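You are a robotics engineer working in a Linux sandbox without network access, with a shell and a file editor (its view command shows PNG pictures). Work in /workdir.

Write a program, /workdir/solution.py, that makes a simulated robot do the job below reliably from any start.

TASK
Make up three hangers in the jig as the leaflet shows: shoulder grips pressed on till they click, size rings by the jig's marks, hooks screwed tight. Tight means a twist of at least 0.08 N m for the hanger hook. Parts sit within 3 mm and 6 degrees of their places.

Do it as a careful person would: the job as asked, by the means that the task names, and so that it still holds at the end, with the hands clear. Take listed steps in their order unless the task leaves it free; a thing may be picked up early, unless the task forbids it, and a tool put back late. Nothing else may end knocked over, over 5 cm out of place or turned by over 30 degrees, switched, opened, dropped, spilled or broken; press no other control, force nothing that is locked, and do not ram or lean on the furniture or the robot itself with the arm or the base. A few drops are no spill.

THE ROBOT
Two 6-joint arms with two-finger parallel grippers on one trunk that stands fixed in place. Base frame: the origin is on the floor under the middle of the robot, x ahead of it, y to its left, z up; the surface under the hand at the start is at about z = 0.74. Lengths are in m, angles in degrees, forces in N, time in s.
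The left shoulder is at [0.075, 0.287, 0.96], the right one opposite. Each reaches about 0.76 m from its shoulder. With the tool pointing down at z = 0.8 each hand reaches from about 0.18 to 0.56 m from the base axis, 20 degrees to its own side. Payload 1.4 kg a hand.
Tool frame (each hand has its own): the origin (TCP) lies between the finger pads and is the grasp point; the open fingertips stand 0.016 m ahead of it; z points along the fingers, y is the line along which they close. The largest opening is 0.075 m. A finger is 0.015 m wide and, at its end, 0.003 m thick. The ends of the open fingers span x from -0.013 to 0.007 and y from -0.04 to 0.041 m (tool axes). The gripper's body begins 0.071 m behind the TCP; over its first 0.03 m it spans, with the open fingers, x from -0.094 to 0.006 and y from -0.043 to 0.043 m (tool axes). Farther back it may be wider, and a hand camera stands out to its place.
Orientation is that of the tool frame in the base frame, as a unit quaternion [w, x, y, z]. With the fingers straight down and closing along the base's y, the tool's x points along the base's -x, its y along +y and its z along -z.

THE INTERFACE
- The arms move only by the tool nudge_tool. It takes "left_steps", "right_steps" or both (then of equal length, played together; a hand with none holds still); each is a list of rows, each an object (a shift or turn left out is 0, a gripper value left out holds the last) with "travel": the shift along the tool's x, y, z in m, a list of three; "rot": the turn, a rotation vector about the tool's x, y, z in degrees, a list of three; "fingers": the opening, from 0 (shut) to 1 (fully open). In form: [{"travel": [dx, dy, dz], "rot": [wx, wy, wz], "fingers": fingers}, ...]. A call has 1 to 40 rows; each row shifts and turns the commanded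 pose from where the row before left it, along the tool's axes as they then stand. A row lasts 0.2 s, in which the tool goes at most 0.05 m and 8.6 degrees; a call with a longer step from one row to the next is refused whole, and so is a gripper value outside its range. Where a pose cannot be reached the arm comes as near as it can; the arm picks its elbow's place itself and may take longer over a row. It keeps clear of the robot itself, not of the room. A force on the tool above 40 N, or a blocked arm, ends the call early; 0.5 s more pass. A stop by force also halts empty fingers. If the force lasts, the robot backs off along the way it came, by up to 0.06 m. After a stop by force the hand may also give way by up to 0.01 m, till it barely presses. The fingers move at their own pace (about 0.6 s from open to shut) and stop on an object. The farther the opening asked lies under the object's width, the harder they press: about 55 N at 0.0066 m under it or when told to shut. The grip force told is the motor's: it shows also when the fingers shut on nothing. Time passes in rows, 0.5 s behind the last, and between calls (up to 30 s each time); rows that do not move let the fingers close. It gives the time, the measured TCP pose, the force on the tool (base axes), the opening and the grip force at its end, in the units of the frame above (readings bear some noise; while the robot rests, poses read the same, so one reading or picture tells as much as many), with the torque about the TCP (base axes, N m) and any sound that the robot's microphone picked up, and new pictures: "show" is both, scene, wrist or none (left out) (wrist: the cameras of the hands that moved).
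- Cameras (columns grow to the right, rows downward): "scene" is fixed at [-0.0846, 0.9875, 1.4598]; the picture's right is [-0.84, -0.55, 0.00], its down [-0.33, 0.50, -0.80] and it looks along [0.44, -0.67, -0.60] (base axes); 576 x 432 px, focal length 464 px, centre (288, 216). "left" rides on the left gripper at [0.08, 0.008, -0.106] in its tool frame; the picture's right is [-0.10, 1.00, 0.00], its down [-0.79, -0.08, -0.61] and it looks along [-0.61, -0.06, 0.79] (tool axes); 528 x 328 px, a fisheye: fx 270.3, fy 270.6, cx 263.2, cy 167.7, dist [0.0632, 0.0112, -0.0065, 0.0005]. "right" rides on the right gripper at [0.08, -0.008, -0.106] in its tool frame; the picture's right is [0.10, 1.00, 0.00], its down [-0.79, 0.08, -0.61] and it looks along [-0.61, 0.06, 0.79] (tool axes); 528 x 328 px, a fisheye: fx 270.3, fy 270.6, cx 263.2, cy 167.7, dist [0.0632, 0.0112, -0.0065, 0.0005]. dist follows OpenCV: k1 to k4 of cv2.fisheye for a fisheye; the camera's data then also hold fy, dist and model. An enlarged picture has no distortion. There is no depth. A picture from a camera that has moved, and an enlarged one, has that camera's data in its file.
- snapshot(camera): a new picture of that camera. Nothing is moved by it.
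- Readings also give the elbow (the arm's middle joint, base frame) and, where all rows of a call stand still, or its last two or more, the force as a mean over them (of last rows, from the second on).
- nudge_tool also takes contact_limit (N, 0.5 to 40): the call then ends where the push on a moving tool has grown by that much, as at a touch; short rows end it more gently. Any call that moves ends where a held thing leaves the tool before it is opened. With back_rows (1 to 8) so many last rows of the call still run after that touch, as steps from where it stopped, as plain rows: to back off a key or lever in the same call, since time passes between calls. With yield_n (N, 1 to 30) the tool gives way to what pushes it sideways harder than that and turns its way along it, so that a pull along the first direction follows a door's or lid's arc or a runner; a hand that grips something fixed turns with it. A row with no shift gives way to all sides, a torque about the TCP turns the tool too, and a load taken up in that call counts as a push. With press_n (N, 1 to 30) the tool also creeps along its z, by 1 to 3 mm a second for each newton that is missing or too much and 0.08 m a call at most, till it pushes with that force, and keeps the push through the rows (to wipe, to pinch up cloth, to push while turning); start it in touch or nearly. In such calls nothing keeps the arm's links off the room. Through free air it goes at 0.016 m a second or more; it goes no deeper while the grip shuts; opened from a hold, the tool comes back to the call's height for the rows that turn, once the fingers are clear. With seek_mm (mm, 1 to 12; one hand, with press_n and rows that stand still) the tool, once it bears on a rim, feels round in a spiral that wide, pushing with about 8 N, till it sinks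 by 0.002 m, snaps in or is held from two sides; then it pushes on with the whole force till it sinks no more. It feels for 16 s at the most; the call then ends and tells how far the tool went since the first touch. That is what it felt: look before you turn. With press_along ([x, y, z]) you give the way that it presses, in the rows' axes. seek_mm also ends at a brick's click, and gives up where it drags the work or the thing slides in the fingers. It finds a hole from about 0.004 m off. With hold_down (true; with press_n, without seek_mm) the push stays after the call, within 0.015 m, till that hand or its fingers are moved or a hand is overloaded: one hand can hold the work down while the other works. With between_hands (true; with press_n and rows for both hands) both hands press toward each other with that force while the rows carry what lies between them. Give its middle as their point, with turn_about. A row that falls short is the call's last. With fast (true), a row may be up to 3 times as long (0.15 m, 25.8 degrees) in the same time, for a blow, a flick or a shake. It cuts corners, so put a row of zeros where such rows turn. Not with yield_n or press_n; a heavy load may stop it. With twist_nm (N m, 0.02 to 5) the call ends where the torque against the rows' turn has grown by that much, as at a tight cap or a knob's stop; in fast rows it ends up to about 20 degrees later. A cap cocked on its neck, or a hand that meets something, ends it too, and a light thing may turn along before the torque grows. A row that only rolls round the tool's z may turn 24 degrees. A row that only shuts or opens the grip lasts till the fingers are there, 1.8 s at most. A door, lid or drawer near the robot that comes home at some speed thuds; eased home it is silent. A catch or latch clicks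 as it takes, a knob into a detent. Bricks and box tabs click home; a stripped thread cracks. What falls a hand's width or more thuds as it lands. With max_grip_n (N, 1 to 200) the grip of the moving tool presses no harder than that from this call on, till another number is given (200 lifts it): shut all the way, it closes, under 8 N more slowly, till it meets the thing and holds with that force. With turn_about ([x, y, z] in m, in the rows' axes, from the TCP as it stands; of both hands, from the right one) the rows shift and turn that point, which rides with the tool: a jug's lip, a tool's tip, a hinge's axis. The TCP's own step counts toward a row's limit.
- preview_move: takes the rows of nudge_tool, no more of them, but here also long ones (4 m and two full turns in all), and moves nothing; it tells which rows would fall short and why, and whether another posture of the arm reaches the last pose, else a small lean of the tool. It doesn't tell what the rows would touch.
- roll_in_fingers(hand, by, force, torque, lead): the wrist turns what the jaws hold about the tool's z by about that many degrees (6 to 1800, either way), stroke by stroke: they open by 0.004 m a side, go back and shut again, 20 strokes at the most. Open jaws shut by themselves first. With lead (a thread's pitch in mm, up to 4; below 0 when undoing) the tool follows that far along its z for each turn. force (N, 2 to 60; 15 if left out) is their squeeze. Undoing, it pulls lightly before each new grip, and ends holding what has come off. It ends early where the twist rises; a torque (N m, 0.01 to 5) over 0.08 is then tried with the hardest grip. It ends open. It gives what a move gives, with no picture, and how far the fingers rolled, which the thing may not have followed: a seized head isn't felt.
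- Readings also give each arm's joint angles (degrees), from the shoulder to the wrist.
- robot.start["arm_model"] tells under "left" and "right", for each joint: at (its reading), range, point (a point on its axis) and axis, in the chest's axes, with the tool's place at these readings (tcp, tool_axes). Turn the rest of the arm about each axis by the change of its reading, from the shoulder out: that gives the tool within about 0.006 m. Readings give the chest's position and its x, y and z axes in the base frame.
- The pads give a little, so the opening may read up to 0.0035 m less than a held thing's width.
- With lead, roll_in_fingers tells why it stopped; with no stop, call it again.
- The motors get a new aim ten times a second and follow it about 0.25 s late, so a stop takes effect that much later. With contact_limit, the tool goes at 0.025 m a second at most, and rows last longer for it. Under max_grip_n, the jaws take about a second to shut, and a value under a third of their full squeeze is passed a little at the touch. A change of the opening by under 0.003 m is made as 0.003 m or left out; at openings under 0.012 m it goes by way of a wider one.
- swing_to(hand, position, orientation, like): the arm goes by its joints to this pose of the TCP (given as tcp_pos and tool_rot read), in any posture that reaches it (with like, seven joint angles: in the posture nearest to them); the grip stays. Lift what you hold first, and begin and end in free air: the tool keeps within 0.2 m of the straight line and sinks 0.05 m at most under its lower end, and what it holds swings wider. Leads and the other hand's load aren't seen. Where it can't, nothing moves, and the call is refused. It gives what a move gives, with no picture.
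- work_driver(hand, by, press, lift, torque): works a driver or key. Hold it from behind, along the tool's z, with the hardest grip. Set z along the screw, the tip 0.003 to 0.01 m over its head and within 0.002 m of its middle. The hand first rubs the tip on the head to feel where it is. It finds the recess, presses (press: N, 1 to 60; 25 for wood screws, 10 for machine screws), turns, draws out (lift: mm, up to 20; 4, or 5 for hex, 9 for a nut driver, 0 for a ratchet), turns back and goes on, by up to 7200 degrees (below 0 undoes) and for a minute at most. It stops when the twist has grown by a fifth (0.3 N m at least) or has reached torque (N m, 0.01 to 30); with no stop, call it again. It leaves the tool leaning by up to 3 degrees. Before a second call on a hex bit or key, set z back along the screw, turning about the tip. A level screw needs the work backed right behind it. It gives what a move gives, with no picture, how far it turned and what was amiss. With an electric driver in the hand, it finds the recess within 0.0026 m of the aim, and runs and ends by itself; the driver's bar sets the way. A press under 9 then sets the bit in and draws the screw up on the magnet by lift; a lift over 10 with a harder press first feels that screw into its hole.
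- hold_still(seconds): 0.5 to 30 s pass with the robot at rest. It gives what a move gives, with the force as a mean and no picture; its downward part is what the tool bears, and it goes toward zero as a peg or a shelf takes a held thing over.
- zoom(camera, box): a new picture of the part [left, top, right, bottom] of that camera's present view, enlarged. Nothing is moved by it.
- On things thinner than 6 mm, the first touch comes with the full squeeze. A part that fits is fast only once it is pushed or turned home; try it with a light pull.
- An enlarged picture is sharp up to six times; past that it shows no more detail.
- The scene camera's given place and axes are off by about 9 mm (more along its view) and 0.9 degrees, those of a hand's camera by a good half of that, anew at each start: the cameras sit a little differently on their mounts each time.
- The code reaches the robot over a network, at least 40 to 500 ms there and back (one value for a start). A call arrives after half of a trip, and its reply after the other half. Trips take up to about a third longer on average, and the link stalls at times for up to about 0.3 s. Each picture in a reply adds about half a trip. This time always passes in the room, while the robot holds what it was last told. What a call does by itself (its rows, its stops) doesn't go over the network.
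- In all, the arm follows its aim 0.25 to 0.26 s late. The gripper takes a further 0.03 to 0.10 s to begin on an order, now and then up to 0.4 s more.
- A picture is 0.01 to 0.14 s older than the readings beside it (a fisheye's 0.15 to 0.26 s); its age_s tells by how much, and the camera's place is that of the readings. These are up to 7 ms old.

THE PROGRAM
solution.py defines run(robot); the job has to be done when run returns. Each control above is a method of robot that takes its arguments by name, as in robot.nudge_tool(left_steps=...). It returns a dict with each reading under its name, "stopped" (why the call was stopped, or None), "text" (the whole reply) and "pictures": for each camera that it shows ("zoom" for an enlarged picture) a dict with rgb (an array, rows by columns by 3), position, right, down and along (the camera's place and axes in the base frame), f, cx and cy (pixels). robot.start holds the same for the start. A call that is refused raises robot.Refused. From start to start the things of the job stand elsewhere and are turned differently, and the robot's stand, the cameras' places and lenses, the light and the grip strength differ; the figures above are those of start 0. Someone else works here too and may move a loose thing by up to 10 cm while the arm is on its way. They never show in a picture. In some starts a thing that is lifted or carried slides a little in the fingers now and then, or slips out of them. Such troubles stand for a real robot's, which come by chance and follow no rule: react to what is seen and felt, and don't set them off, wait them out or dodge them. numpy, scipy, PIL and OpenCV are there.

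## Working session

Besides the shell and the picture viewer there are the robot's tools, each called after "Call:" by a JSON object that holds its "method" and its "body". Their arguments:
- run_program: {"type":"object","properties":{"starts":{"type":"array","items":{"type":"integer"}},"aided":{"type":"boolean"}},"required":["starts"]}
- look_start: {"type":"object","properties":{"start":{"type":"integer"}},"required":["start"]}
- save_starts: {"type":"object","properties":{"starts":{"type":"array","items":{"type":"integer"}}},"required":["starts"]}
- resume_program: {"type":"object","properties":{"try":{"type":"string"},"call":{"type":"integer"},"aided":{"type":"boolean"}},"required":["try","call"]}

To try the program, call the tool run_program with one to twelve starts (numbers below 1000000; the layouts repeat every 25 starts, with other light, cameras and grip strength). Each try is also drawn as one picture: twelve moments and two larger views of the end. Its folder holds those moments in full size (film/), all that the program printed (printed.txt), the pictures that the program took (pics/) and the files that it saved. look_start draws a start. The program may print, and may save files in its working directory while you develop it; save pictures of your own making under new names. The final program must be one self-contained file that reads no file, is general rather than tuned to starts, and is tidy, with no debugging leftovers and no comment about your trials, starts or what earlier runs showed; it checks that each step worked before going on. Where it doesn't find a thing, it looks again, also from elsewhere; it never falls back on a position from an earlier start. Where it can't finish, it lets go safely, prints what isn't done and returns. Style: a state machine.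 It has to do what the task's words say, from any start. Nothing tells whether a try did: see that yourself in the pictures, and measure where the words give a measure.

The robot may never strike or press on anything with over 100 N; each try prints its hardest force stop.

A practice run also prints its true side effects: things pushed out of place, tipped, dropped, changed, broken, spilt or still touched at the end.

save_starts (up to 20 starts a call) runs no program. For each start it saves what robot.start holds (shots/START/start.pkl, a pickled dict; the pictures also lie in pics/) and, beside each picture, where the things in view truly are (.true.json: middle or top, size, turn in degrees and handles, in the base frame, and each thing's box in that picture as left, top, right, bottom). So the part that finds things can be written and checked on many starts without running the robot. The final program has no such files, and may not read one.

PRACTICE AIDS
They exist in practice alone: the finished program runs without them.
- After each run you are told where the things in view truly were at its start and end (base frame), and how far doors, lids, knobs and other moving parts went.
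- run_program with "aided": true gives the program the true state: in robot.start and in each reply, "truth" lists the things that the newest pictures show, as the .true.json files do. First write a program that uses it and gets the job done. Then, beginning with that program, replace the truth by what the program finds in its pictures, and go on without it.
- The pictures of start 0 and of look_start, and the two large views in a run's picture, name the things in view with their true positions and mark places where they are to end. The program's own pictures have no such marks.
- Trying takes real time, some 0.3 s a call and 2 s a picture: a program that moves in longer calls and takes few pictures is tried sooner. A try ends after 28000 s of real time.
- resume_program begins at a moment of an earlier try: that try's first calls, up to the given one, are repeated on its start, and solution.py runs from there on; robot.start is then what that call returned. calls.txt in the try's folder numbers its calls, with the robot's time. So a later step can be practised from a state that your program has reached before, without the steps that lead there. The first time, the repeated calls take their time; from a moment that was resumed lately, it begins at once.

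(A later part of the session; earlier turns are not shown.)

```bash
cd /workdir && ls && cat src/g_cell.py
```

```text
build.py
dev
m.png
m0.png
m1.png
m2.png
pics
runs
shots
solution.py
src
src_old5
src_v1
src_v2
src_v3
src_v4
src_v5
src_v6
src_v7
src_v8
src_v9
start0
tab.py


# ---------------------------------------------------------------- the work place, and ways through it

TRUNK = Shape([block(-200, 150, -445, 445, 780, 864), block(-20, 120, -380, 380, 864, 1010)])
WAY_MARGIN, TRUNK_MARGIN = 22 * MM, 12 * MM


def lifted(arm, q, height):
    """A posture above this one, drawn in toward the shoulder if the arm is too short for it."""
    tool = arm.model.tool(q)
    inward = unit(np.r_[(arm_base(arm.hand) - tool[:3, 3])[:2], 0])
    for back in (0, 0.03, 0.06):
        above = arm.model.rough_joints(shift(*inward * back) @ raised(tool, height))
        if np.isfinite(strain(above)):
            return above
    return q - SHOULDER * height / 0.009


class Cell:
    """Both arms, all that is known of the things around them, and free ways among these."""

    def __init__(self, robot):
        self.robot, self.arms = robot, [Arm(robot, hand) for hand in SIDE]
        self.jig, self.things, self.random = None, [], np.random.default_rng(0)
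        self.furniture, self.leaflet_scores = [], 0

    def of_kind(self, kind):
        return [thing for thing in self.things if thing.kind == kind]

    def other(self, arm):
        return self.arms[self.arms[0] is arm]

    def by_nearness(self, point):
        return sorted(self.arms, key=lambda arm: np.linalg.norm(point - arm_base(arm.hand)))

    def placed(self, ignore=()):
        return [(thing.shape, thing.pose) for thing in [self.jig, *self.things] if thing and thing not in ignore]

    def obstacles(self, ignore=()):
        return self.placed(ignore) + self.furniture

    def screens(self, ignore=()):
        """What may hide a thing from a camera."""
        return [arm.screen() for arm in self.arms] + self.obstacles(ignore)

    def rooms(self, arm, q, gap, ignore=(), alone=False, most=0.03):
        """How far the arm stays from each thing in a posture; `alone` leaves out load, table and other arm."""
        def limb_room(points, radius, shape, pose):
            return shape.distance(carry(inverse(pose), points), most + radius) - radius

        links, hand = arm.model.links(q), hand_shape(round(gap / MM))
        upper_arm = np.linspace(links[1][:3, 3], links[2][:3, 3], 8)
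        forearm = np.vstack([np.linspace(links[k][:3, 3], links[k + 1][:3, 3], 6) for k in (2, 3)])
        moving, obstacles = [(hand, links[-1])], self.obstacles((*ignore, arm.load)) + [(TRUNK, arm.model.base_error())]
        rooms = [separation(hand, forward(q, arm.hand), TRUNK, shift(TRUNK_MARGIN), most)]
        if not alone:
            moving += [(arm.load.shape, links[-1] @ arm.hold)] if arm.load else []
            obstacles += self.other(arm).body()
            rooms += [carry(pose, shape.points)[:, 2].min() - TABLE for shape, pose in moving]
        rooms += [min(limb_room(forearm, 0.04, *obstacle), *(separation(*part, *obstacle, most) for part in moving))
                  for obstacle in obstacles]
        rooms += [limb_room(forearm, 0.04, *part) for part in moving[1:]]
        return np.array(rooms + [limb_room(upper_arm, 0.035, *part) for part in moving])

    def _leg_is_free(self, arm, a, b, rooms_a, rooms_b):
        """Whether the straight way between two postures keeps its distance from each thing, or gains it from an end.

        The less room there is, the closer together the postures are that are tried.
        """
        speeds = np.array([jacobian(q, arm.hand) @ (b - a) for q in np.linspace(a, b, 3)]).reshape(-1, 2, 3)
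        length = (np.linalg.norm(speeds, axis=2) @ [1, 0.12]).max()
        stretches = [(0.0, rooms_a.min(), length, rooms_b.min())]
        for start, room_start, end, room_end in stretches:
            if end - start > max(6 * MM, 0.6 * (room_start + room_end)):
                at = (start + end) / 2
                need = np.minimum(rooms_a + 0.08 * at, rooms_b + 0.08 * (length - at)).clip(max=WAY_MARGIN + MM)
                rooms = self.rooms(arm, a + (b - a) * at / length, arm.gap)
                if (rooms < need - 2.5 * MM).any():
                    return False
                stretches += [(start, room_start, at, rooms.min()), (at, rooms.min(), end, room_end)]
        return True

    def _way(self, arm, goal, samples):
        """The shortest free way through postures that lie above and about the straight one, or None.

        Where there is little room, going sideways counts for more than going up or down.
        """
        random = self.random
        nodes = [arm.q, goal] + [lifted(arm, q, height) for q in (arm.q, goal) for height in (0.025, 0.05, 0.1, 0.16)]
        for _ in range(samples):
            blend = arm.q + (goal - arm.q) * np.clip(random.uniform(-0.2, 1.2) + random.normal(0, 0.2, 6), 0, 1)
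            nodes.append(lifted(arm, blend, random.uniform(0, 0.22)) + random.normal(0, samples / 20, 6))
        nodes = np.clip(nodes, JOINT_LOW + 2, JOINT_HIGH - 2)
        nodes[:2] = arm.q, goal
        rooms = np.array([self.rooms(arm, q, arm.gap) for q in nodes])
        at_ends = (rooms[:2].min(0) - MM).clip(max=WAY_MARGIN / 2)
        usable = np.r_[(rooms[:10] > at_ends).all(1), (rooms[10:] > WAY_MARGIN).all(1)]
        lengths = np.linalg.norm((nodes[:, None] - nodes) * [1, 1.5, 1, 0.5, 0.5, 0.4], axis=2) + 3
        places = np.array([forward(q, arm.hand)[:2, 3] for q in nodes])
        sideways = np.linalg.norm(places[:, None] - places, axis=2).clip(max=0.04) / 0.04
        tight = (1 - rooms.min(1) / WAY_MARGIN).clip(0, 1)
        lengths += 60 * sideways * (tight[:, None] + tight)
        lengths, free = np.where(np.outer(usable, usable), lengths, np.inf), set()
        for _ in range(3 * samples + 30):
            before, route = dijkstra(lengths, indices=1, return_predecessors=True)[1], [0]
            if before[0] < 0:
                break
            while route[-1] != 1:
                route.append(before[route[-1]])
            for leg in zip(route, route[1:]):
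                if leg not in free and not self._leg_is_free(arm, *nodes[[*leg]], *rooms[[*leg]]):
                    lengths[leg] = lengths[leg[::-1]] = np.inf
                    break
                free.add(leg)
            else:
                return list(nodes[route[1:]])
        return None

    def travel(self, arm, goal):
        """Takes the arm to these joint readings by a free way."""
        if not np.isfinite(goal).all():
            raise Trouble(f'the {arm.hand} arm cannot reach that far')
        if not arm.synced:
            arm.sync()
        path = next(filter(None, (self._way(arm, goal, samples) for samples in (0, 60, 250, 600))), None)
        if not path:
            raise Trouble(f'no free way for the {arm.hand} arm')
        arm.move(path, 0.6 if arm.load else 1.0)
        arm.sync()

    def park(self, arm):
        if not arm.parked:
            self.travel(arm, PARKED)

    def move_to_vantage(self, arm, point, distance, steep=25, turn=0):
        """Takes the camera to where it sees a point about `steep` degrees off the vertical; tells whether it can."""
        self.park(self.other(arm))
        radial, poses, costs = heading(point - arm_base(arm.hand)), [], []
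        for azimuth, slant, far in itertools.product(range(-60, 61, 15), range(-10, 71, 10), (0.85, 1, 1.2, 1.5, 2)):
            camera = aimed(radial + azimuth, slant - 23) @ arm.camera
            camera[:3, 3] = point - aimed(radial + azimuth, slant)[:3, 2] * distance * far
            poses.append(camera @ inverse(arm.camera))
            costs.append(((azimuth - turn) / 45) ** 2 + ((slant - steep) / 25) ** 2 + 8 * np.log(far) ** 2)
        joints = arm.model.rough_joints(np.array(poses))
        for k in cheapest(np.array(costs) + strain(joints), 40):
            if self.rooms(arm, joints[k], arm.gap).min() > 0.025:
                self.travel(arm, joints[k])
                return True
        return False

    def eye_on(self, point, *vantage):
        """The nearest arm that can take its camera to such a vantage on a point, taken there; or None."""
        return next((arm for arm in self.by_nearness(point) if self.move_to_vantage(arm, point, *vantage)), None)

    def move_to_side_view(self, arm, points, across):
        """Takes the camera to where it sees these points at an angle to a level direction; tells whether it can."""
        middle, poses, costs = points.mean(0), [], []
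        for azimuth, dip, far, aside, under in itertools.product(range(0, 360, 12), (12, 22, 32, 45),
                                                                 (0.2, 0.26, 0.33, 0.42), (-25, 0, 25), (0, 25)):
            camera = aimed(azimuth + aside, 90 - dip - 23 - under) @ arm.camera
            camera[:3, 3] = middle - aimed(azimuth, 90 - dip)[:3, 2] * far
            poses.append(camera @ inverse(arm.camera))
            slant = angle_between(aimed(azimuth, 90 - dip)[:3, 2], across)
            costs.append(far / (np.sin(slant * DEG) ** 2 + 0.01) / 0.1 + dip / 30 + abs(aside) / 80 + under / 80)
        joints, other = arm.model.rough_joints(np.array(poses)), self.other(arm)
        screens = self.placed([other.load]) + other.body()
        for k in cheapest(np.array(costs) + strain(joints), 400):
            eye = (poses[k] @ arm.camera)[:3, 3]
            hidden = any(shape.hides(carry(inverse(pose), eye), carry(inverse(pose), points), 0).any()
                         for shape, pose in screens)
            if not hidden and self.rooms(arm, joints[k], arm.gap, most=0.06).min() > 0.05:
                self.travel(arm, joints[k])
                return True
        return False


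# ---------------------------------------------------------------- looking at known things

JIG_CORNERS = np.array([0.3, -0.5]), np.array([0.8, 0.6])
WORK_CORNERS = np.array([-0.27, -0.68]), np.array([0.21, 0.68])
# The play of what a part is set on, and of a part in the fingers (along the tool's axes).
PLAY = {'jig': np.zeros((6, 6)), 'holder': spread([1.5, 1.5, 0.4, 0.3, 0.3, 1]),
        'bar': spread([0.5, 0.7, 0.3, 0.1, 1.2, 0.3], shift(z=30 * MM))}
HOLD_PLAY = {'bar': [1.5, 0.5, 1.5, 1, 3, 1], 'grip': [1.5, 0.5, 1.5, 1, 3, 1],
             'ring': [1.5, 0.5, 1.5, 1, 3, 1], 'hook': [1.5, 0.7, 1.5, 2, 3, 2]}


def focus(thing, tool):
    """Where to look at a thing that a tool pose grasps: a bar is too long to be seen whole."""
    return tool[:3, 3] if thing.kind == 'bar' else thing.middle


def find(cell, arm, thing, doubt, point=None, radius=None, view=None, starts=(), rounds=5):
    """Fits a thing, near where it is taken to be, to a close look at it."""
    view = view or arm.look(thing.middle if point is None else point, radius or KINDS[thing.kind].radius)
    doubt = doubt + (0 if thing is arm.load else arm.model.doubt(arm.q, arm.trend, thing.pose))
    fit = search_fit(thing, [view], thing.pose, doubt, cell.screens([thing]), starts, rounds)
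    NOTE('fit', arm, thing, [view], fit)
    return fit


def register(cell, arm, starts=()):
    """Corrects the arm's calibration by a look at the jig; tells whether the jig was seen."""
    fit = find(cell, arm, cell.jig, PLAY['jig'], starts=starts, rounds=12)
    if fit.good:
        arm.model.learn(arm.q, arm.trend, cell.jig.pose, fit, PLAY['jig'])
    return fit.good


def sight(cell, arm, thing, slide, turn, point=None):
    """Finds a resting thing anew, and corrects the arm's calibration by it; tells whether it was seen."""
    doubt = thing.doubt(slide, turn)
    fit = find(cell, arm, thing, doubt, point)
    if fit.good:
        seen = inverse(arm.tool) @ fit.pose
        arm.model.learn(arm.q, arm.trend, thing.pose, fit, doubt)
        thing.slide_to(arm.tool @ seen)
    return fit.good


def sight_load(cell, arm):
    """Finds how the load sits in the fingers; tells whether it could."""
    thing = arm.load
    view = arm.look(focus(thing, arm.tool), KINDS[thing.kind].radius)
    for looseness in (1, 4):
        thing.pose = arm.tool @ arm.hold
        doubt = spread(np.multiply(HOLD_PLAY[thing.kind], looseness), inverse(arm.hold))
        fit = find(cell, arm, thing, doubt, view=view)
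        if fit.good and fit.surprise < 30:
            thing.pose, arm.hold = fit.pose, inverse(arm.tool) @ fit.pose
            return True
    return False


def sight_at_spot(cell, eyes, thing, spot, offset=None, doubt=(2, 2, 2, 2, 2, 2), turns=()):
    """Finds a thing together with what it goes on, from each of these arms' cameras. Gives the spot's pose as seen.

    The thing is the first arm's load, or else expected at an offset from the spot, perhaps with one of some turns.
    Each further picture is shifted so that it shows the spot where the first one does.
    """
    anchor, views, seen = spot.anchor, [], None
    height, radius = {'bar': (0.04, 0.2), 'hook': (0.03, 0.07)}.get(thing.kind, (0.012, 0.05))
    point = carry(spot.pose, [0, 0, height])
    thing.pose = thing.pose if offset is None else spot.pose @ offset
    for eye in eyes:
        view = eye.look(point, radius)
        fit = find(cell, eye, anchor, PLAY[anchor.kind], view=view)
        if fit.good:
            if anchor.kind == 'bar' and thing.kind != 'grip' and offset is None:
                stud = Fit(STUD, [view], fit.pose, np.array([1, 1, 0.01, 0.01, 0.01, 0.01]) * MM_DEG,
                           cell.screens([anchor]), (5, 3, 2))
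                NOTE('stud', eye, view, fit, stud)
                fit = stud if stud.count >= 16 and stud.support > 0.7 else fit
            moved = fit.pose @ inverse(anchor.pose)
            seen = moved if seen is None else seen
            view.pose = shift(*(carry(seen, spot.pose[:3, 3]) - carry(moved, spot.pose[:3, 3]))) @ view.pose
            views.append(view)
    if not views:
        raise Unseen(f'the {anchor.kind} is not to be seen')
    thing.pose = thing.pose if offset is None else seen @ thing.pose
    screens = cell.screens([thing, anchor]) + [(anchor.shape, seen @ anchor.pose)]
    fit = search_fit(thing, views, thing.pose, spread(doubt), screens, [thing.pose @ rz(turn) for turn in turns])
    NOTE('fit', eyes[0], thing, views, fit)
    if not fit.good:
        raise Unseen(f'the {thing.kind} is not to be seen at its spot', None if offset is None else thing)
    thing.pose = fit.pose
    if offset is None:
        eyes[0].hold = inverse(eyes[0].tool) @ fit.pose
    return seen @ spot.pose


# ---------------------------------------------------------------- looking for things

def look_for_jig(cell, arm):
    """Looks for the jig in the camera's whole view and ties the arm's calibration to it; tells whether it could."""
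    view, screens = arm.look(), cell.screens([cell.jig])
    arm.tone = view.tone = table_tone(view, screens)
    for guess in resting_guesses(view, screens, 'jig', *JIG_CORNERS, 2):
        close = arm.look(guess.middle, 0.23)
        fit = search_fit(guess, [close], guess.pose, spread([25, 20, 20, 4, 4, 5]), screens, rounds=30)
        NOTE('fit', arm, guess, [close], fit)
        if fit.good:
            cell.jig = cell.jig or Thing('jig', shift(*fit.pose[:2, 3], TABLE) @ rz(heading(fit.pose[:3, 0])))
            return register(cell, arm, [fit.pose])
    return False


def look_for_leaflet(cell, arm):
    """Places the leaflet, which the arms have to keep clear of, by all whole views of it so far."""
    grid = itertools.product(range(110, 350, 10), range(-120, 121, 10), range(-12, 13, 3))
    poses = cell.jig.pose @ np.array([shift(x * MM, y * MM) @ rz(turn) for x, y, turn in grid])
    cell.leaflet_scores += leaflet_scores(arm.look(), [arm.screen(), *cell.placed()], poses)
    cell.furniture = [(LEAFLET, poses[cell.leaflet_scores.argmax()])]
    NOTE('leaflet', (inverse(cell.jig.pose) @ cell.furniture[0][1])[:2, 3].round(2), cell.leaflet_scores.max())


def stands_alone(cell, thing):
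    """Whether no known thing is where this one would be; a hook may lie on another thing."""
    point, room = (FERRULE_MIDDLE, 2 * MM) if thing.kind == 'hook' else (thing.shape.middle, 5 * MM)
    return all(shape.distance(carry(inverse(pose) @ thing.pose, [point]), room) >= room
               for shape, pose in cell.obstacles())


def confirmed(cell, arm, guesses, slide, turn):
    """Whichever of these guesses at one thing a close look bears out best, or None; and the support of its fit."""
    view, pairs = arm.look(guesses[0].middle, 1.2 * guesses[0].shape.radius + 0.02), []
    for thing in guesses:
        fit = find(cell, arm, thing, thing.doubt(slide, turn), view=view, rounds=1 if guesses[1:] else 4)
        pairs.append((fit, thing))
        if (fit.support > 0.85 and thing.kind != 'hook') or max(fit.share for fit, _ in pairs) < 0.1:
            break
    fit, thing = max(pairs, key=lambda pair: pair[0].score)
    thing.slide_to(fit.pose)
    return thing if fit.good and fit.support > 0.66 and fit.share > 0.25 else None, fit.support


def guesses_in(view, screens, kind, corners, tumbled):
    """For each thing of a kind that a whole view seems to show: guesses at it in the poses that it may have."""
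    if kind == 'hook':
        return hook_guesses(view, screens, *corners)
    stances, turns, groups = KINDS[kind].stances, sorted(range(-180, 180, 15), key=abs), []
    for guess in resting_guesses(view, screens, kind, *corners, 8):
        poses = [guess.pose @ rz(turn) for turn in (turns[:12] if kind == 'grip' else [0])]
        if tumbled and kind in ('grip', 'ring'):
            poses += [guess.pose @ rz(turn) @ stance for turn in turns for stance in stances[1:4]]
        groups.append([Thing(kind, pose, guess.colour) for pose in poses])
    return groups


def lacks(cell, kind, colour=None):
    """Whether fewer such things are known than the job has."""
    known = [thing for thing in cell.of_kind(kind) if colour in (None, thing.colour)]
    return len(known) < (1 if kind == 'ring' and colour else {'holder': 1, 'grip': 6}.get(kind, 3))


def look_for_parts(cell, arm, kinds, tumbled):
    """Adds what the camera's whole view shows of the things of these kinds that are still missing from the table.

    A weak match is kept only if a nearer look bears it out.
    """
    view, corners, weak = arm.look(), [corner + cell.jig.pose[:2, 3] for corner in WORK_CORNERS], []
    for kind in kinds:
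        for guesses in guesses_in(view, cell.screens(), kind, corners, tumbled) if lacks(cell, kind) else []:
            guesses = [guess for guess in guesses if lacks(cell, kind, guess.colour) and stands_alone(cell, guess)]
            if guesses:
                thing, support = confirmed(cell, arm, guesses, 5, 15 if kind == 'grip' else 8)
                if thing and stands_alone(cell, thing):
                    cell.things.append(thing)
                    weak += [thing] * int(support < 0.74)
    for thing in weak:
        eye = cell.eye_on(thing.middle, 0.3, 30, 35)
        if not (eye and sight(cell, eye, thing, 5, 5)):
            cell.things.remove(thing)


def look_at_spot(cell, arm, guess):
    """Adds a part, unless it is known, if the camera shows it where it is guessed; a hook may have any turn."""
    if lacks(cell, guess.kind, guess.colour) and not part_at(cell, guess.kind, guess.pose):
        turns, doubt = (range(0, 360, 45), 15) if guess.kind == 'hook' else ([0], 2)
        thing, _ = confirmed(cell, arm, [Thing(guess.kind, guess.pose @ rz(t), guess.colour) for t in turns], 2, doubt)
        cell.things += [thing] if thing else []


def part_at(cell, kind, pose):
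    """The part of this kind that is at the place of a pose, or None."""
    return next((part for part in cell.of_kind(kind) if np.linalg.norm(part.pose[:3, 3] - pose[:3, 3]) < 0.01), None)


def peg_feet(holder):
    return [holder.pose @ shift(peg, 0, HOLDER_HEIGHT) for peg in PEGS]
```

```bash
cd /workdir && cat src/h_planning.py
```

```text
# ---------------------------------------------------------------- grasps

FINGER_TIP = np.array([(6.7, 0, 16), (-2.4, 0, 16), (-11.8, 0, 7.5), (-19.1, 0, -2.2), (7.3, 0, -12)]) * MM
PAD, DOWNWARD = np.array([-2, 0, 4]) * MM, np.array([0, 0, -1.0])
HOVER, FINGER_ROOM = 34 * MM, 16 * MM
# A tool pose in the thing's frame, the width between the pads, and how unwelcome the grasp is
# for carrying the thing and for setting it in its place.
Grasp = collections.namedtuple('Grasp', 'pose width carrying setting')


def pinch(azimuth, tilt, tip_height, short=0.0):
    """A tool pose whose fingertips end at this height, with their pads about the z axis or short of it."""
    pose = aimed(0, tilt)
    pad = carry(pose, [1.5 * MM, 0, 11 * MM])
    return rz(azimuth) @ shift(-pad[0] - short, 0, tip_height - carry(pose, FINGER_TIP)[:, 2].min()) @ pose


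def leaning_grasp(azimuth, tilt, lean, tip_height, width):
    """A grasp that leans toward one finger, to fetch a small part out of a narrow place."""
    pose = rz(azimuth) @ shift(z=tip_height) @ rx(lean) @ shift(z=-tip_height) @ pinch(0, tilt, tip_height)
    return Grasp(pose, width, 1.0 + abs(lean) / 30, np.inf)


def stud_pinch(azimuth, tilt):
    """A grasp of a lying bar's stud, with the fingers just clear of the wood. In the bar's frame."""
    pose = pinch(azimuth, tilt, 1.2 * MM)
    tip = carry(pose, FINGER_TIP)
    low = np.vstack([np.linspace(a, b, 20) for a, b in itertools.combinations(tip, 2)])
    nearest = low[low[:, 2] < 13 * MM, 0].max()
    return inverse(BAR_LYING) @ shift(BAR_LYING[0, 3] - BAR_HEIGHT - 3.5 * MM - nearest) @ pose


def wood_pinch(y, z, slope, tilt):
    """A grasp across a lying bar at (y, z) in mm, leaning along the wood's slope. In the bar's frame."""
    middle = carry(BAR_LYING, np.array([0, y, z]) * MM)
    return inverse(BAR_LYING) @ shift(*middle[:2]) @ pinch(90 + slope, tilt, 2 * MM)


def side_pinch(shape, azimuth, tilt):
    """A grasp of a small part about its middle that serves when it has tumbled over."""
    return shift(*shape.middle) @ aimed(azimuth, tilt) @ shift(-1.5 * MM, 0, -13 * MM)


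def lying_grasp(stance, turn, tilt, point, angle, width, carrying):
    """A grasp of a lying hook with the very tips of the fingers, about a point of it.

    They close along the loop's radius that has this angle. Only a span across the loop serves to set the hook on.
    """
    along = stance[:3, :3] @ ry(-angle)[:3, 0]
    pose = inverse(stance) @ shift(*carry(stance, point)[:2]) @ pinch(heading(along) + turn, tilt, 0.0)
    setting = (angle_between(pose[:3, 2], DOWNWARD) / 60) ** 2 if width > LOOP_RADIUS else np.inf
    return Grasp(pose, width, carrying, setting)


def loop_span(azimuth, tilt, slope):
    """A grasp across a hook's whole loop, with the pads on a diameter that has this slope."""
    return shift(z=LOOP_HEIGHT) @ ry(-slope) @ aimed(azimuth, tilt) @ shift(*-PAD)


def loop_pinch(azimuth, tilt):
    """A grasp of a hook's wire from both faces of the loop, pointing at the loop's middle."""
    return shift(z=LOOP_HEIGHT) @ aimed(azimuth, tilt) @ shift(z=-LOOP_RADIUS) @ shift(*-PAD)


GRASPS = {
    'bar': [Grasp(stud_pinch(azimuth, tilt), 5 * MM, (tilt / 60) ** 2, ((tilt + 32) / 18) ** 2)
            for azimuth in (0, 180) for tilt in (-32, -26, -20, -10, 0, 15, 30)] +
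           [Grasp(pinch(azimuth, tilt, BAR_HEIGHT + 4 * MM), 5 * MM, (tilt / 70) ** 2, 0.0)
            for azimuth in range(0, 360, 30) for tilt in (0, 15, 30, 45)] +
           [Grasp(wood_pinch(side * y, z, side * slope + turn, tilt), width * MM, (tilt / 60) ** 2 + y / 200, np.inf)
            for y, z, slope, width in ((45, 48.5, -23, 26), (105, 23, -23, 23.5), (155, 9.5, 0, 19))
            for side in (-1, 1) for turn in (0, 180) for tilt in (0, 18, 36)],
    'grip': [Grasp(pinch(azimuth, tilt, tip * MM), width * MM, (tilt / 60) ** 2, (tilt / 60) ** 2)
             for azimuth, tip, width in ((0, 9.5, 32), (90, 5, 20.5), (180, 9.5, 32), (270, 5, 20.5))
             for tilt in range(-20, 59, 6)] +
            [Grasp(pinch(azimuth, tilt, 9.5 * MM, 7 * MM), 32 * MM, 1.0, 1.0)
             for azimuth in (0, 180) for tilt in (46, 49, 52, 55)] +
            [Grasp(side_pinch(GRIP, azimuth, tilt), width * MM, 1.0, 1.0)
             for azimuth, width in ((0, 32), (90, 20.5), (180, 32), (270, 20.5)) for tilt in range(60, 181, 30)] +
            [leaning_grasp(azimuth + turn, tilt, side * lean, tip * MM, width * MM)
             for azimuth, lean, tip, width in ((0, 9, 8, 32), (0, 16, 7.5, 32), (90, 12, 6.5, 20.5), (90, 22, 8, 20.5))
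             for turn in (0, 180) for side in (-1, 1) for tilt in (-10, 5, 20)],
    'ring': [Grasp(pinch(azimuth, tilt, 3 * MM), 19.5 * MM, (tilt / 60) ** 2, (tilt / 60) ** 2)
             for azimuth in range(0, 360, 20) for tilt in range(-18, 46, 9)] +
            [Grasp(side_pinch(RING, 0, tilt), 19.5 * MM, 1.0, 1.0) for tilt in (60, 75, 90, 105, 120)] +
            [leaning_grasp(azimuth, 0, lean, 6 * MM, 19.5 * MM) for azimuth in range(0, 360, 20) for lean in (-16, 16)],
    'hook': [Grasp(loop_span(azimuth, tilt, slope), 47.5 * MM, (tilt / 90) ** 2, (tilt / 70) ** 2)
             for azimuth in (-90, 90) for tilt in range(-10, 71, 10) for slope in (0, 20, 40)] +
            [Grasp(loop_pinch(azimuth, tilt), 3.5 * MM, (tilt / 90) ** 2, (tilt / 70) ** 2 + 0.3)
             for azimuth in (0, 180) for tilt in range(-10, 61, 10)],
}
# A fallen hook is spanned across its loop, or pinched at its ferrule or its wire.
LYING_HOLDS = ([([0, 0, LOOP_HEIGHT], angle, 47.5 * MM, 0.5) for angle in (0, 20, 40)] +
               [(FERRULE_MIDDLE, 0, 13.5 * MM, 0.2)] +
               [(ry(-angle)[:3, 0] * LOOP_RADIUS + [0, 0, LOOP_HEIGHT], angle, 3.5 * MM, 1.5)
                for angle in range(60, 181, 30)])
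LYING_GRASPS = [lying_grasp(stance, turn, tilt, *hold) for hold in LYING_HOLDS
                for stance in HOOK_LYING for turn in (-90, 90) for tilt in (-33, -25, -10, 10, 28, 40, 49)]


def backed(tools, distance):
    """Tool poses drawn back as steeply upward as the pads allow."""
    closing, out = tools[..., :3, 1], np.array(tools)
    out[..., :3, 3] += unit([0, 0, 1] - closing[..., 2:] * closing) * distance
    return out


# ---------------------------------------------------------------- where parts go

# A pose for a part, the thing that it is set on there (None for the table), and how unwelcome it is to wait there.
Spot = collections.namedtuple('Spot', 'pose anchor cost')
# How a part is set on, in mm over its spot: it hovers, is lined up for its entry within a tolerance (mm, degrees),
# and is lowered to a depth; below a limit it is in. Then the heights at which it is let go and comes to rest,
# and how far the fingers open.
Fitting = collections.namedtuple('Fitting', 'hover entry tolerance depth limit release rest room')
FITTINGS = {'bar': Fitting(36, 20, (1, 1, 1, 0.5, 1, 0.5), -3, 5, 0, 0, 16),
            'grip': Fitting(19.1, 8.6, (0.5, 0.5, 1, 1.5, 1.5, 1), 3, 6.5, 4.5, 1.5, 6),
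            'ring': Fitting(35.5, 25, (0.25, 0.25, 1, 2, 2, 20), 13, 19, 13, 0, 16),
            'hook': Fitting(21.5, 11, (0.25, 0.25, 1, 1, 1, 1.5), 2, 7.5, 4, 4, 16)}
# How a part may wait on the table between two grasps, and how unwelcome that is.
STANCES = {'bar': [(BAR_LYING, 0.0), (UPRIGHT, 0.3)], 'grip': [(UPRIGHT, 0.0)], 'ring': [(UPRIGHT, 0.0)],
           'hook': [(UPRIGHT, 0.8)]}
REGRASP_COST, MOST_SPOTS = 1.0, 1500


def table_spots(cell, thing, stances, margin=16 * MM):
    """A sample of the spots on the table at which the thing is clear of all else."""
    low, size, step = np.array([-0.245, -0.62]), np.array([0.5, 1.26]), 4 * MM
    free = np.pad(np.ones((size / step).astype(int) - 2, np.uint8), 1)
    for shape, pose in cell.obstacles([thing]):
        for solid in shape.solids:
            cells = (carry(inverse(cell.jig.pose) @ pose, solid.corners)[:, :2] - low) / step
            cv2.fillConvexPoly(free, cv2.convexHull(cells[:, ::-1].round().astype(np.int32)), 0)
    room = cv2.distanceTransform(free, cv2.DIST_L2, 3) * step
    places, choices = np.mgrid[-0.21:0.2:0.03, -0.57:0.58:0.03].reshape(2, -1).T, []
    for (stance, cost), turn in itertools.product(stances, range(0, 360, 15)):
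        pose = rz(turn) @ stance
        cells = ((places[:, None] + carry(pose, thing.shape.points[::7])[:, :2] - low) / step).round().astype(int)
        cells = cells.clip(0, np.array(free.shape) - 1)
        choices += [(place, pose, cost + 0.3 * margin / least)
                    for place, least in zip(places, room[cells[..., 0], cells[..., 1]].min(1)) if least > margin]
    choices = [choices[k] for k in cell.random.permutation(len(choices))[:MOST_SPOTS]]
    return [Spot(cell.jig.pose @ shift(*place) @ pose, None, cost) for place, pose, cost in choices]


def waiting_spots(cell, thing):
    """Where a part can wait between two grasps: on the table, or a hook on a bare peg of the holder."""
    stances = STANCES[thing.kind]
    if not any(stance is thing.stance for stance, _ in stances):
        stances = stances + [(thing.stance, 0.0)]
    pegs = [Spot(raised(foot, PEG_HEIGHT - THREAD_DEPTH - HOLDER_HEIGHT) @ rz(turn), holder, 0.3)
            for holder in cell.of_kind('holder') for foot in peg_feet(holder) for turn in range(0, 360, 15)
            if thing.kind == 'hook' and part_at(cell, 'hook', foot) in (None, thing)]
    return table_spots(cell, thing, stances) + pegs


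def spots_as_held(cell, thing):
    """Spots on the table for a load just as it hangs in the fingers."""
    return table_spots(cell, thing, [(resting(thing.shape, thing.pose), 0.0)])


def tipping_spots(cell, thing):
    """Spots on the table at which a tumbled part, once let go, falls a quarter turn nearer to upright."""
    up = thing.pose[:3, 2]
    axis = unit(np.cross(up, [0, 0, 1])) if abs(up[2]) < 0.5 else thing.pose[:3, 1]
    tipped = from_step(np.r_[0, 0, 0, axis * 73 * DEG]) @ thing.pose
    return table_spots(cell, thing, [(resting(thing.shape, tipped), 0.0)])


def release_pose(kind, spot):
    return raised(spot.pose, FITTINGS[kind].release * MM) if spot.anchor else spot.pose


# ---------------------------------------------------------------- choosing arm and grasp

Transfer = collections.namedtuple('Transfer', 'thing arm grasp spot final')
HAND_CORNERS = Solid(hand_shape(40).corners).corners


def tool_costs(arm, tools):
    """The strain of working at each of an array of tool poses; infinite where the table is in the way."""
    heights = tools[..., 2, :3] @ HAND_CORNERS.T + tools[..., 2, 3:]
    heights -= np.where(HAND_CORNERS[:, 2] < -0.03, 6 * MM, -3 * MM)
    costs = np.maximum(*(strain(arm.model.rough_joints(backed(tools, height))) for height in (0, HOVER)))
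    return np.where(heights.min(-1) > TABLE, costs, np.inf)


def hand_is_free(cell, arm, tool, gap, thing, margin=2.5 * MM):
    postures = [arm.model.joints(backed(tool, height)) for height in (2.5 * MM, HOVER)]
    return np.isfinite(postures).all() and all(cell.rooms(arm, q, gap, [thing], True).min() > margin for q in postures)


def cheapest_route(costs, carrying, waiting, goal_count):
    """The best chain of up to three (pose, grasp, pose) links from the first pose to one of the next `goal_count`."""
    at_pose, steps, best = np.r_[0.0, np.full(len(costs) - 1, np.inf)], [], (np.inf, [])
    for _ in range(3):
        taking = at_pose[:, None] + costs
        leaving = taking.min(0) + carrying + costs
        ending = leaving[1:1 + goal_count]
        steps.append((taking.argmin(0), leaving.argmin(1)))
        if ending.min() < best[0]:
            goal, grasp = np.unravel_index(ending.argmin(), ending.shape)
            links = [(steps[-1][0][grasp], grasp, goal + 1)]
            for origins, grasps in steps[-2::-1]:
                grasp = grasps[links[0][0]]
                links.insert(0, (origins[grasp], grasp, links[0][0]))
            best = (ending.min(), links)
        at_pose = leaving.min(1) + waiting
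    return best


def plan_route(cell, thing, goals, stops, failed):
    """The cost and the first transfer of the easiest way to bring a thing to one of the goals, by way of stops."""
    spots = [Spot(thing.pose, None, 0.0)] + goals + stops
    poses = np.array([release_pose(thing.kind, spot) for spot in spots])
    waiting = np.array([np.inf] * (1 + len(goals)) + [stop.cost + REGRASP_COST for stop in stops])
    choices = list(itertools.product(cell.arms, GRASPS[thing.kind] + LYING_GRASPS * thing.fallen))
    carrying, setting = np.array([(grasp.carrying, grasp.setting) for _, grasp in choices]).T
    costs = np.stack([tool_costs(arm, poses @ grasp.pose) for arm, grasp in choices], 1)
    for old in [old for old in failed if np.linalg.norm(old.thing.middle - thing.middle) < 0.025]:
        tried = inverse(thing.pose) @ old.thing.pose @ old.grasp.pose
        costs[0] += [old.arm is arm and np.linalg.norm(step_between(tried, grasp.pose)[3:]) < 15 * DEG
                     for arm, grasp in choices]
    costs += np.where([[spot.anchor is not None] for spot in spots], setting, 0)
    checked = set()
    for _ in range(400):
        cost, links = cheapest_route(costs, carrying, waiting, len(goals))
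        for at, choice in {(at, choice) for start, choice, end in links for at in (start, end)} - checked:
            checked.add((at, choice))
            arm, grasp = choices[choice]
            room = FITTINGS[thing.kind].room * MM if spots[at].anchor else FINGER_ROOM
            if not hand_is_free(cell, arm, poses[at] @ grasp.pose, grasp.width + room, thing):
                costs[at, choice] = np.inf
        if links and all(np.isfinite(costs[[start, end], choice]).all() for start, choice, end in links):
            return cost, Transfer(thing, *choices[links[0][1]], spots[links[0][2]], len(links) == 1)
        if not links:
            break
    return np.inf, None


def next_transfer(cell, things, goals, failed):
    """Which of these things to move next toward the goals, and how; grasps like those that failed cost more."""
    for regrasp, most in ((False, 1.6), (True, np.inf)):
        routes = [plan_route(cell, thing, goals, waiting_spots(cell, thing) if regrasp else [], failed)
                  for thing in things]
        cost, transfer = min(routes, key=lambda route: route[0])
        if cost < most:
            return transfer
    for thing in [thing for thing in things if thing.kind in ('grip', 'ring') and thing.stance is not UPRIGHT]:
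        _, transfer = plan_route(cell, thing, tipping_spots(cell, thing), spots_as_held(cell, thing), failed)
        if transfer:
            return transfer._replace(final=False)
    raise Trouble(f'no arm can bring a {things[0].kind} to its place', things[0])


def spot_for_load(cell, arm, spots):
    """The spot, of these, that suits the load best as it sits in the fingers; None if the arm can reach none."""
    thing = arm.load
    tools = np.array([release_pose(thing.kind, spot) for spot in spots]).reshape(-1, 4, 4) @ inverse(arm.hold)
    for k in cheapest(tool_costs(arm, tools) + [spot.cost for spot in spots], 100):
        if hand_is_free(cell, arm, raised(tools[k], 2 * MM), arm.gap, thing, 0.0):
            return spots[k]
    return None
```

```bash
cd /workdir && cat src/a_geometry.py | sed -n 1,330p
```

```text
"""Makes up three hangers in the jig: bars, shoulder grips, size rings and hooks, in the leaflet's order.

The hand cameras find each thing by fitting its shape to their pictures, and every look at the jig corrects the
arm's model of where it truly is. `Job`, at the end, is the state machine. Lengths are in m and angles in degrees
unless noted; a pose is a 4 x 4 matrix.
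"""
import collections
import contextlib
import enum
import functools
import itertools

import cv2
import numpy as np
from scipy.sparse.csgraph import dijkstra
from scipy.spatial import ConvexHull
from scipy.spatial.transform import Rotation

MM = 0.001
DEG = np.pi / 180
MM_DEG = np.array([MM, MM, MM, DEG, DEG, DEG])


# ---------------------------------------------------------------- poses

def unit(v):
    v = np.asarray(v, float)
    return v / (np.linalg.norm(v, axis=-1, keepdims=True) + 1e-12)


def rx(deg):
    c, s = np.cos(deg * DEG), np.sin(deg * DEG)
    return np.array([[1, 0, 0, 0], [0, c, -s, 0], [0, s, c, 0], [0, 0, 0, 1.0]])


def ry(deg):
    c, s = np.cos(deg * DEG), np.sin(deg * DEG)
    return np.array([[c, 0, s, 0], [0, 1, 0, 0], [-s, 0, c, 0], [0, 0, 0, 1.0]])


def rz(deg):
    c, s = np.cos(deg * DEG), np.sin(deg * DEG)
    return np.array([[c, -s, 0, 0], [s, c, 0, 0], [0, 0, 1, 0], [0, 0, 0, 1.0]])


def shift(x=0.0, y=0.0, z=0.0):
    pose = np.eye(4)
    pose[:3, 3] = x, y, z
    return pose


def inverse(pose):
    out = np.eye(4)
    out[:3, :3] = pose[:3, :3].T
    out[:3, 3] = -pose[:3, :3].T @ pose[:3, 3]
    return out


def carry(pose, points):
    return np.asarray(points, float) @ pose[:3, :3].T + pose[:3, 3]


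def carry_each(poses, points):
    return points @ poses[:, :3, :3].transpose(0, 2, 1) + poses[:, None, :3, 3]


def from_step(step):
    """Pose of a step: a shift (m) and a rotation vector (rad)."""
    pose = shift(*step[:3])
    pose[:3, :3] = cv2.Rodrigues(np.array(step[3:], float))[0]
    return pose


def step_between(a, b):
    """The step that leads from pose a to pose b, in the axes of a."""
    pose = inverse(a) @ b
    return np.r_[pose[:3, 3], Rotation.from_matrix(pose[:3, :3]).as_rotvec()]


def step_map(pose):
    """Turns a small step in a pose's axes into the same motion in its parent's axes."""
    turn, place = pose[:3, :3], pose[:3, 3]
    return np.block([[turn, np.cross(place, turn.T).T], [np.zeros((3, 3)), turn]])


def raised(pose, height):
    return shift(z=height) @ pose


def spread(sizes, about=np.eye(4)):
    """The covariance of a step with these doubts (mm, degrees) along the axes of a pose."""
    return step_map(about) @ np.diag((np.array(sizes) * MM_DEG) ** 2) @ step_map(about).T


def aimed(azimuth, tilt):
    """Tool axes: fingers down, then leaning out toward the azimuth with the camera trailing."""
    return rz(azimuth) @ ry(180 - tilt)


def heading(axis):
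    return np.arctan2(axis[1], axis[0]) / DEG


def wrap(deg, period=360):
    return (deg + period / 2) % period - period / 2


def angle_between(a, b):
    return np.arccos(np.clip(unit(a) @ unit(b), -1, 1)) / DEG


def cheapest(costs, most):
    """Indices of the lowest finite costs, in rising order."""
    order = np.argsort(costs)[:most]
    return order[np.isfinite(costs[order])]


# ---------------------------------------------------------------- arm kinematics

SIDE = {'left': 1, 'right': -1}
JOINT_LOW = np.array([-148, -88, 2, -88, 2, -118.0])
JOINT_HIGH = np.array([173, 118, 175, 88, 178, 118.0])
SHOULDER_OUT, UPPER_ARM, FOREARM, FOREARM_OFF = 0.02, 0.264, 0.245, 0.06
WRIST, HAND, HAND_OFF = 0.07404, 0.16625, 0.044
LINK_MASSES = ((1, 1.3, (0, 0, 0.13)), (2, 1.0, (-0.04, 0, 0.12)), (3, 0.45, (0, 0, 0.05)),
               (4, 0.4, (0, 0, 0.02)), (5, 0.7, (-0.04, 0, -0.09)))


def arm_base(hand):
    return np.array([0.06, 0.3 * SIDE[hand], 0.96])


def link_poses(q, hand):
    """Poses of the six links; the last one is the tool frame."""
    s = SIDE[hand]
    steps = (shift(*arm_base(hand)) @ rz(-s * q[0]),
             shift(SHOULDER_OUT) @ ry(q[1]),
             shift(z=UPPER_ARM) @ ry(q[2]),
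             shift(-FOREARM_OFF, 0, FOREARM) @ ry(q[3]),
             shift(z=WRIST) @ rx(-s * (q[4] - 90)),
             shift(z=HAND) @ rz(-s * q[5]) @ shift(HAND_OFF))
    return list(itertools.accumulate(steps, np.matmul))


def forward(q, hand):
    return link_poses(q, hand)[-1]


def joints_for(poses, hand):
    """Joint angles (degrees) that give a tool pose, or each of an array of them; NaN where out of reach."""
    s = SIDE[hand]
    across, ahead = poses[..., :3, 0], poses[..., :3, 2]
    wrist = poses[..., :3, 3] - HAND_OFF * across - HAND * ahead - arm_base(hand)
    pan = np.arctan2(wrist[..., 1], wrist[..., 0])
    outward = np.stack([np.cos(pan), np.sin(pan), 0 * pan], -1)
    sideways = np.stack([-np.sin(pan), np.cos(pan), 0 * pan], -1)
    pitch = np.arctan2((ahead * outward).sum(-1), ahead[..., 2]) % (2 * np.pi)
    lean = np.arcsin(np.clip(-(ahead * sideways).sum(-1), -1, 1))
    unrolled = unit(np.cross(sideways, ahead))
    roll = np.arctan2((across * np.cross(ahead, unrolled)).sum(-1), (across * unrolled).sum(-1))
    out = np.hypot(wrist[..., 0], wrist[..., 1]) - SHOULDER_OUT - WRIST * np.sin(pitch)
    up = wrist[..., 2] - WRIST * np.cos(pitch)
    fore = np.hypot(FOREARM, FOREARM_OFF)
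    c = (out * out + up * up - UPPER_ARM ** 2 - fore ** 2) / (2 * UPPER_ARM * fore)
    bend = np.where(abs(c) <= 1, np.arccos(np.clip(c, -1, 1)), np.nan)
    shoulder = np.arctan2(out, up) - np.arctan2(fore * np.sin(bend), UPPER_ARM + fore * c)
    elbow = bend + np.arctan2(FOREARM_OFF, FOREARM)
    q = np.stack([-s * pan, shoulder, elbow, pitch - shoulder - elbow, np.pi / 2 - s * lean, -s * roll], -1)
    return q / DEG + 0 * bend[..., None]


def strain(q):
    """How awkward a posture is: 0 is easy, infinite is out of reach or at a joint's end."""
    room = np.minimum(q - JOINT_LOW, JOINT_HIGH - q)
    room[..., 4] = 0.6 * room[..., 4]
    cost = (np.clip(1 - room / 40, 0, 1) ** 2).sum(-1) + (np.maximum(54 - q[..., 2], 0) / 13) ** 2
    return np.where((room.min(-1) > 5) & (q[..., 2] > 32), cost, np.inf)


def jacobian(q, hand, point=None):
    """Velocity (m) of a point that rides with the tool, and turn (rad), per degree of each joint."""
    links, s = link_poses(q, hand), SIDE[hand]
    point = links[5][:3, 3] if point is None else point
    links[5] = links[5] @ shift(-HAND_OFF)
    axes = np.array([sign * link[:3, k] for link, k, sign in zip(links, (2, 1, 1, 1, 0, 2), (-s, 1, 1, 1, -s, -s))])
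    arms = point - np.array([link[:3, 3] for link in links])
    return np.vstack([np.cross(axes, arms).T, axes.T]) * DEG


def gravity_torques(q, hand):
    links, torques = link_poses(q, hand), np.zeros(6)
    axes = {1: links[1][:3, 1], 2: links[2][:3, 1], 3: links[3][:3, 1], 4: -SIDE[hand] * links[4][:3, 0]}
    for k, mass, middle in LINK_MASSES:
        centre = carry(links[k], middle)
        for j in range(1, min(k, 4) + 1):
            lever = centre - links[j][:3, 3]
            torques[j] -= 9.81 * mass * (axes[j][0] * lever[1] - axes[j][1] * lever[0])
    return torques
```

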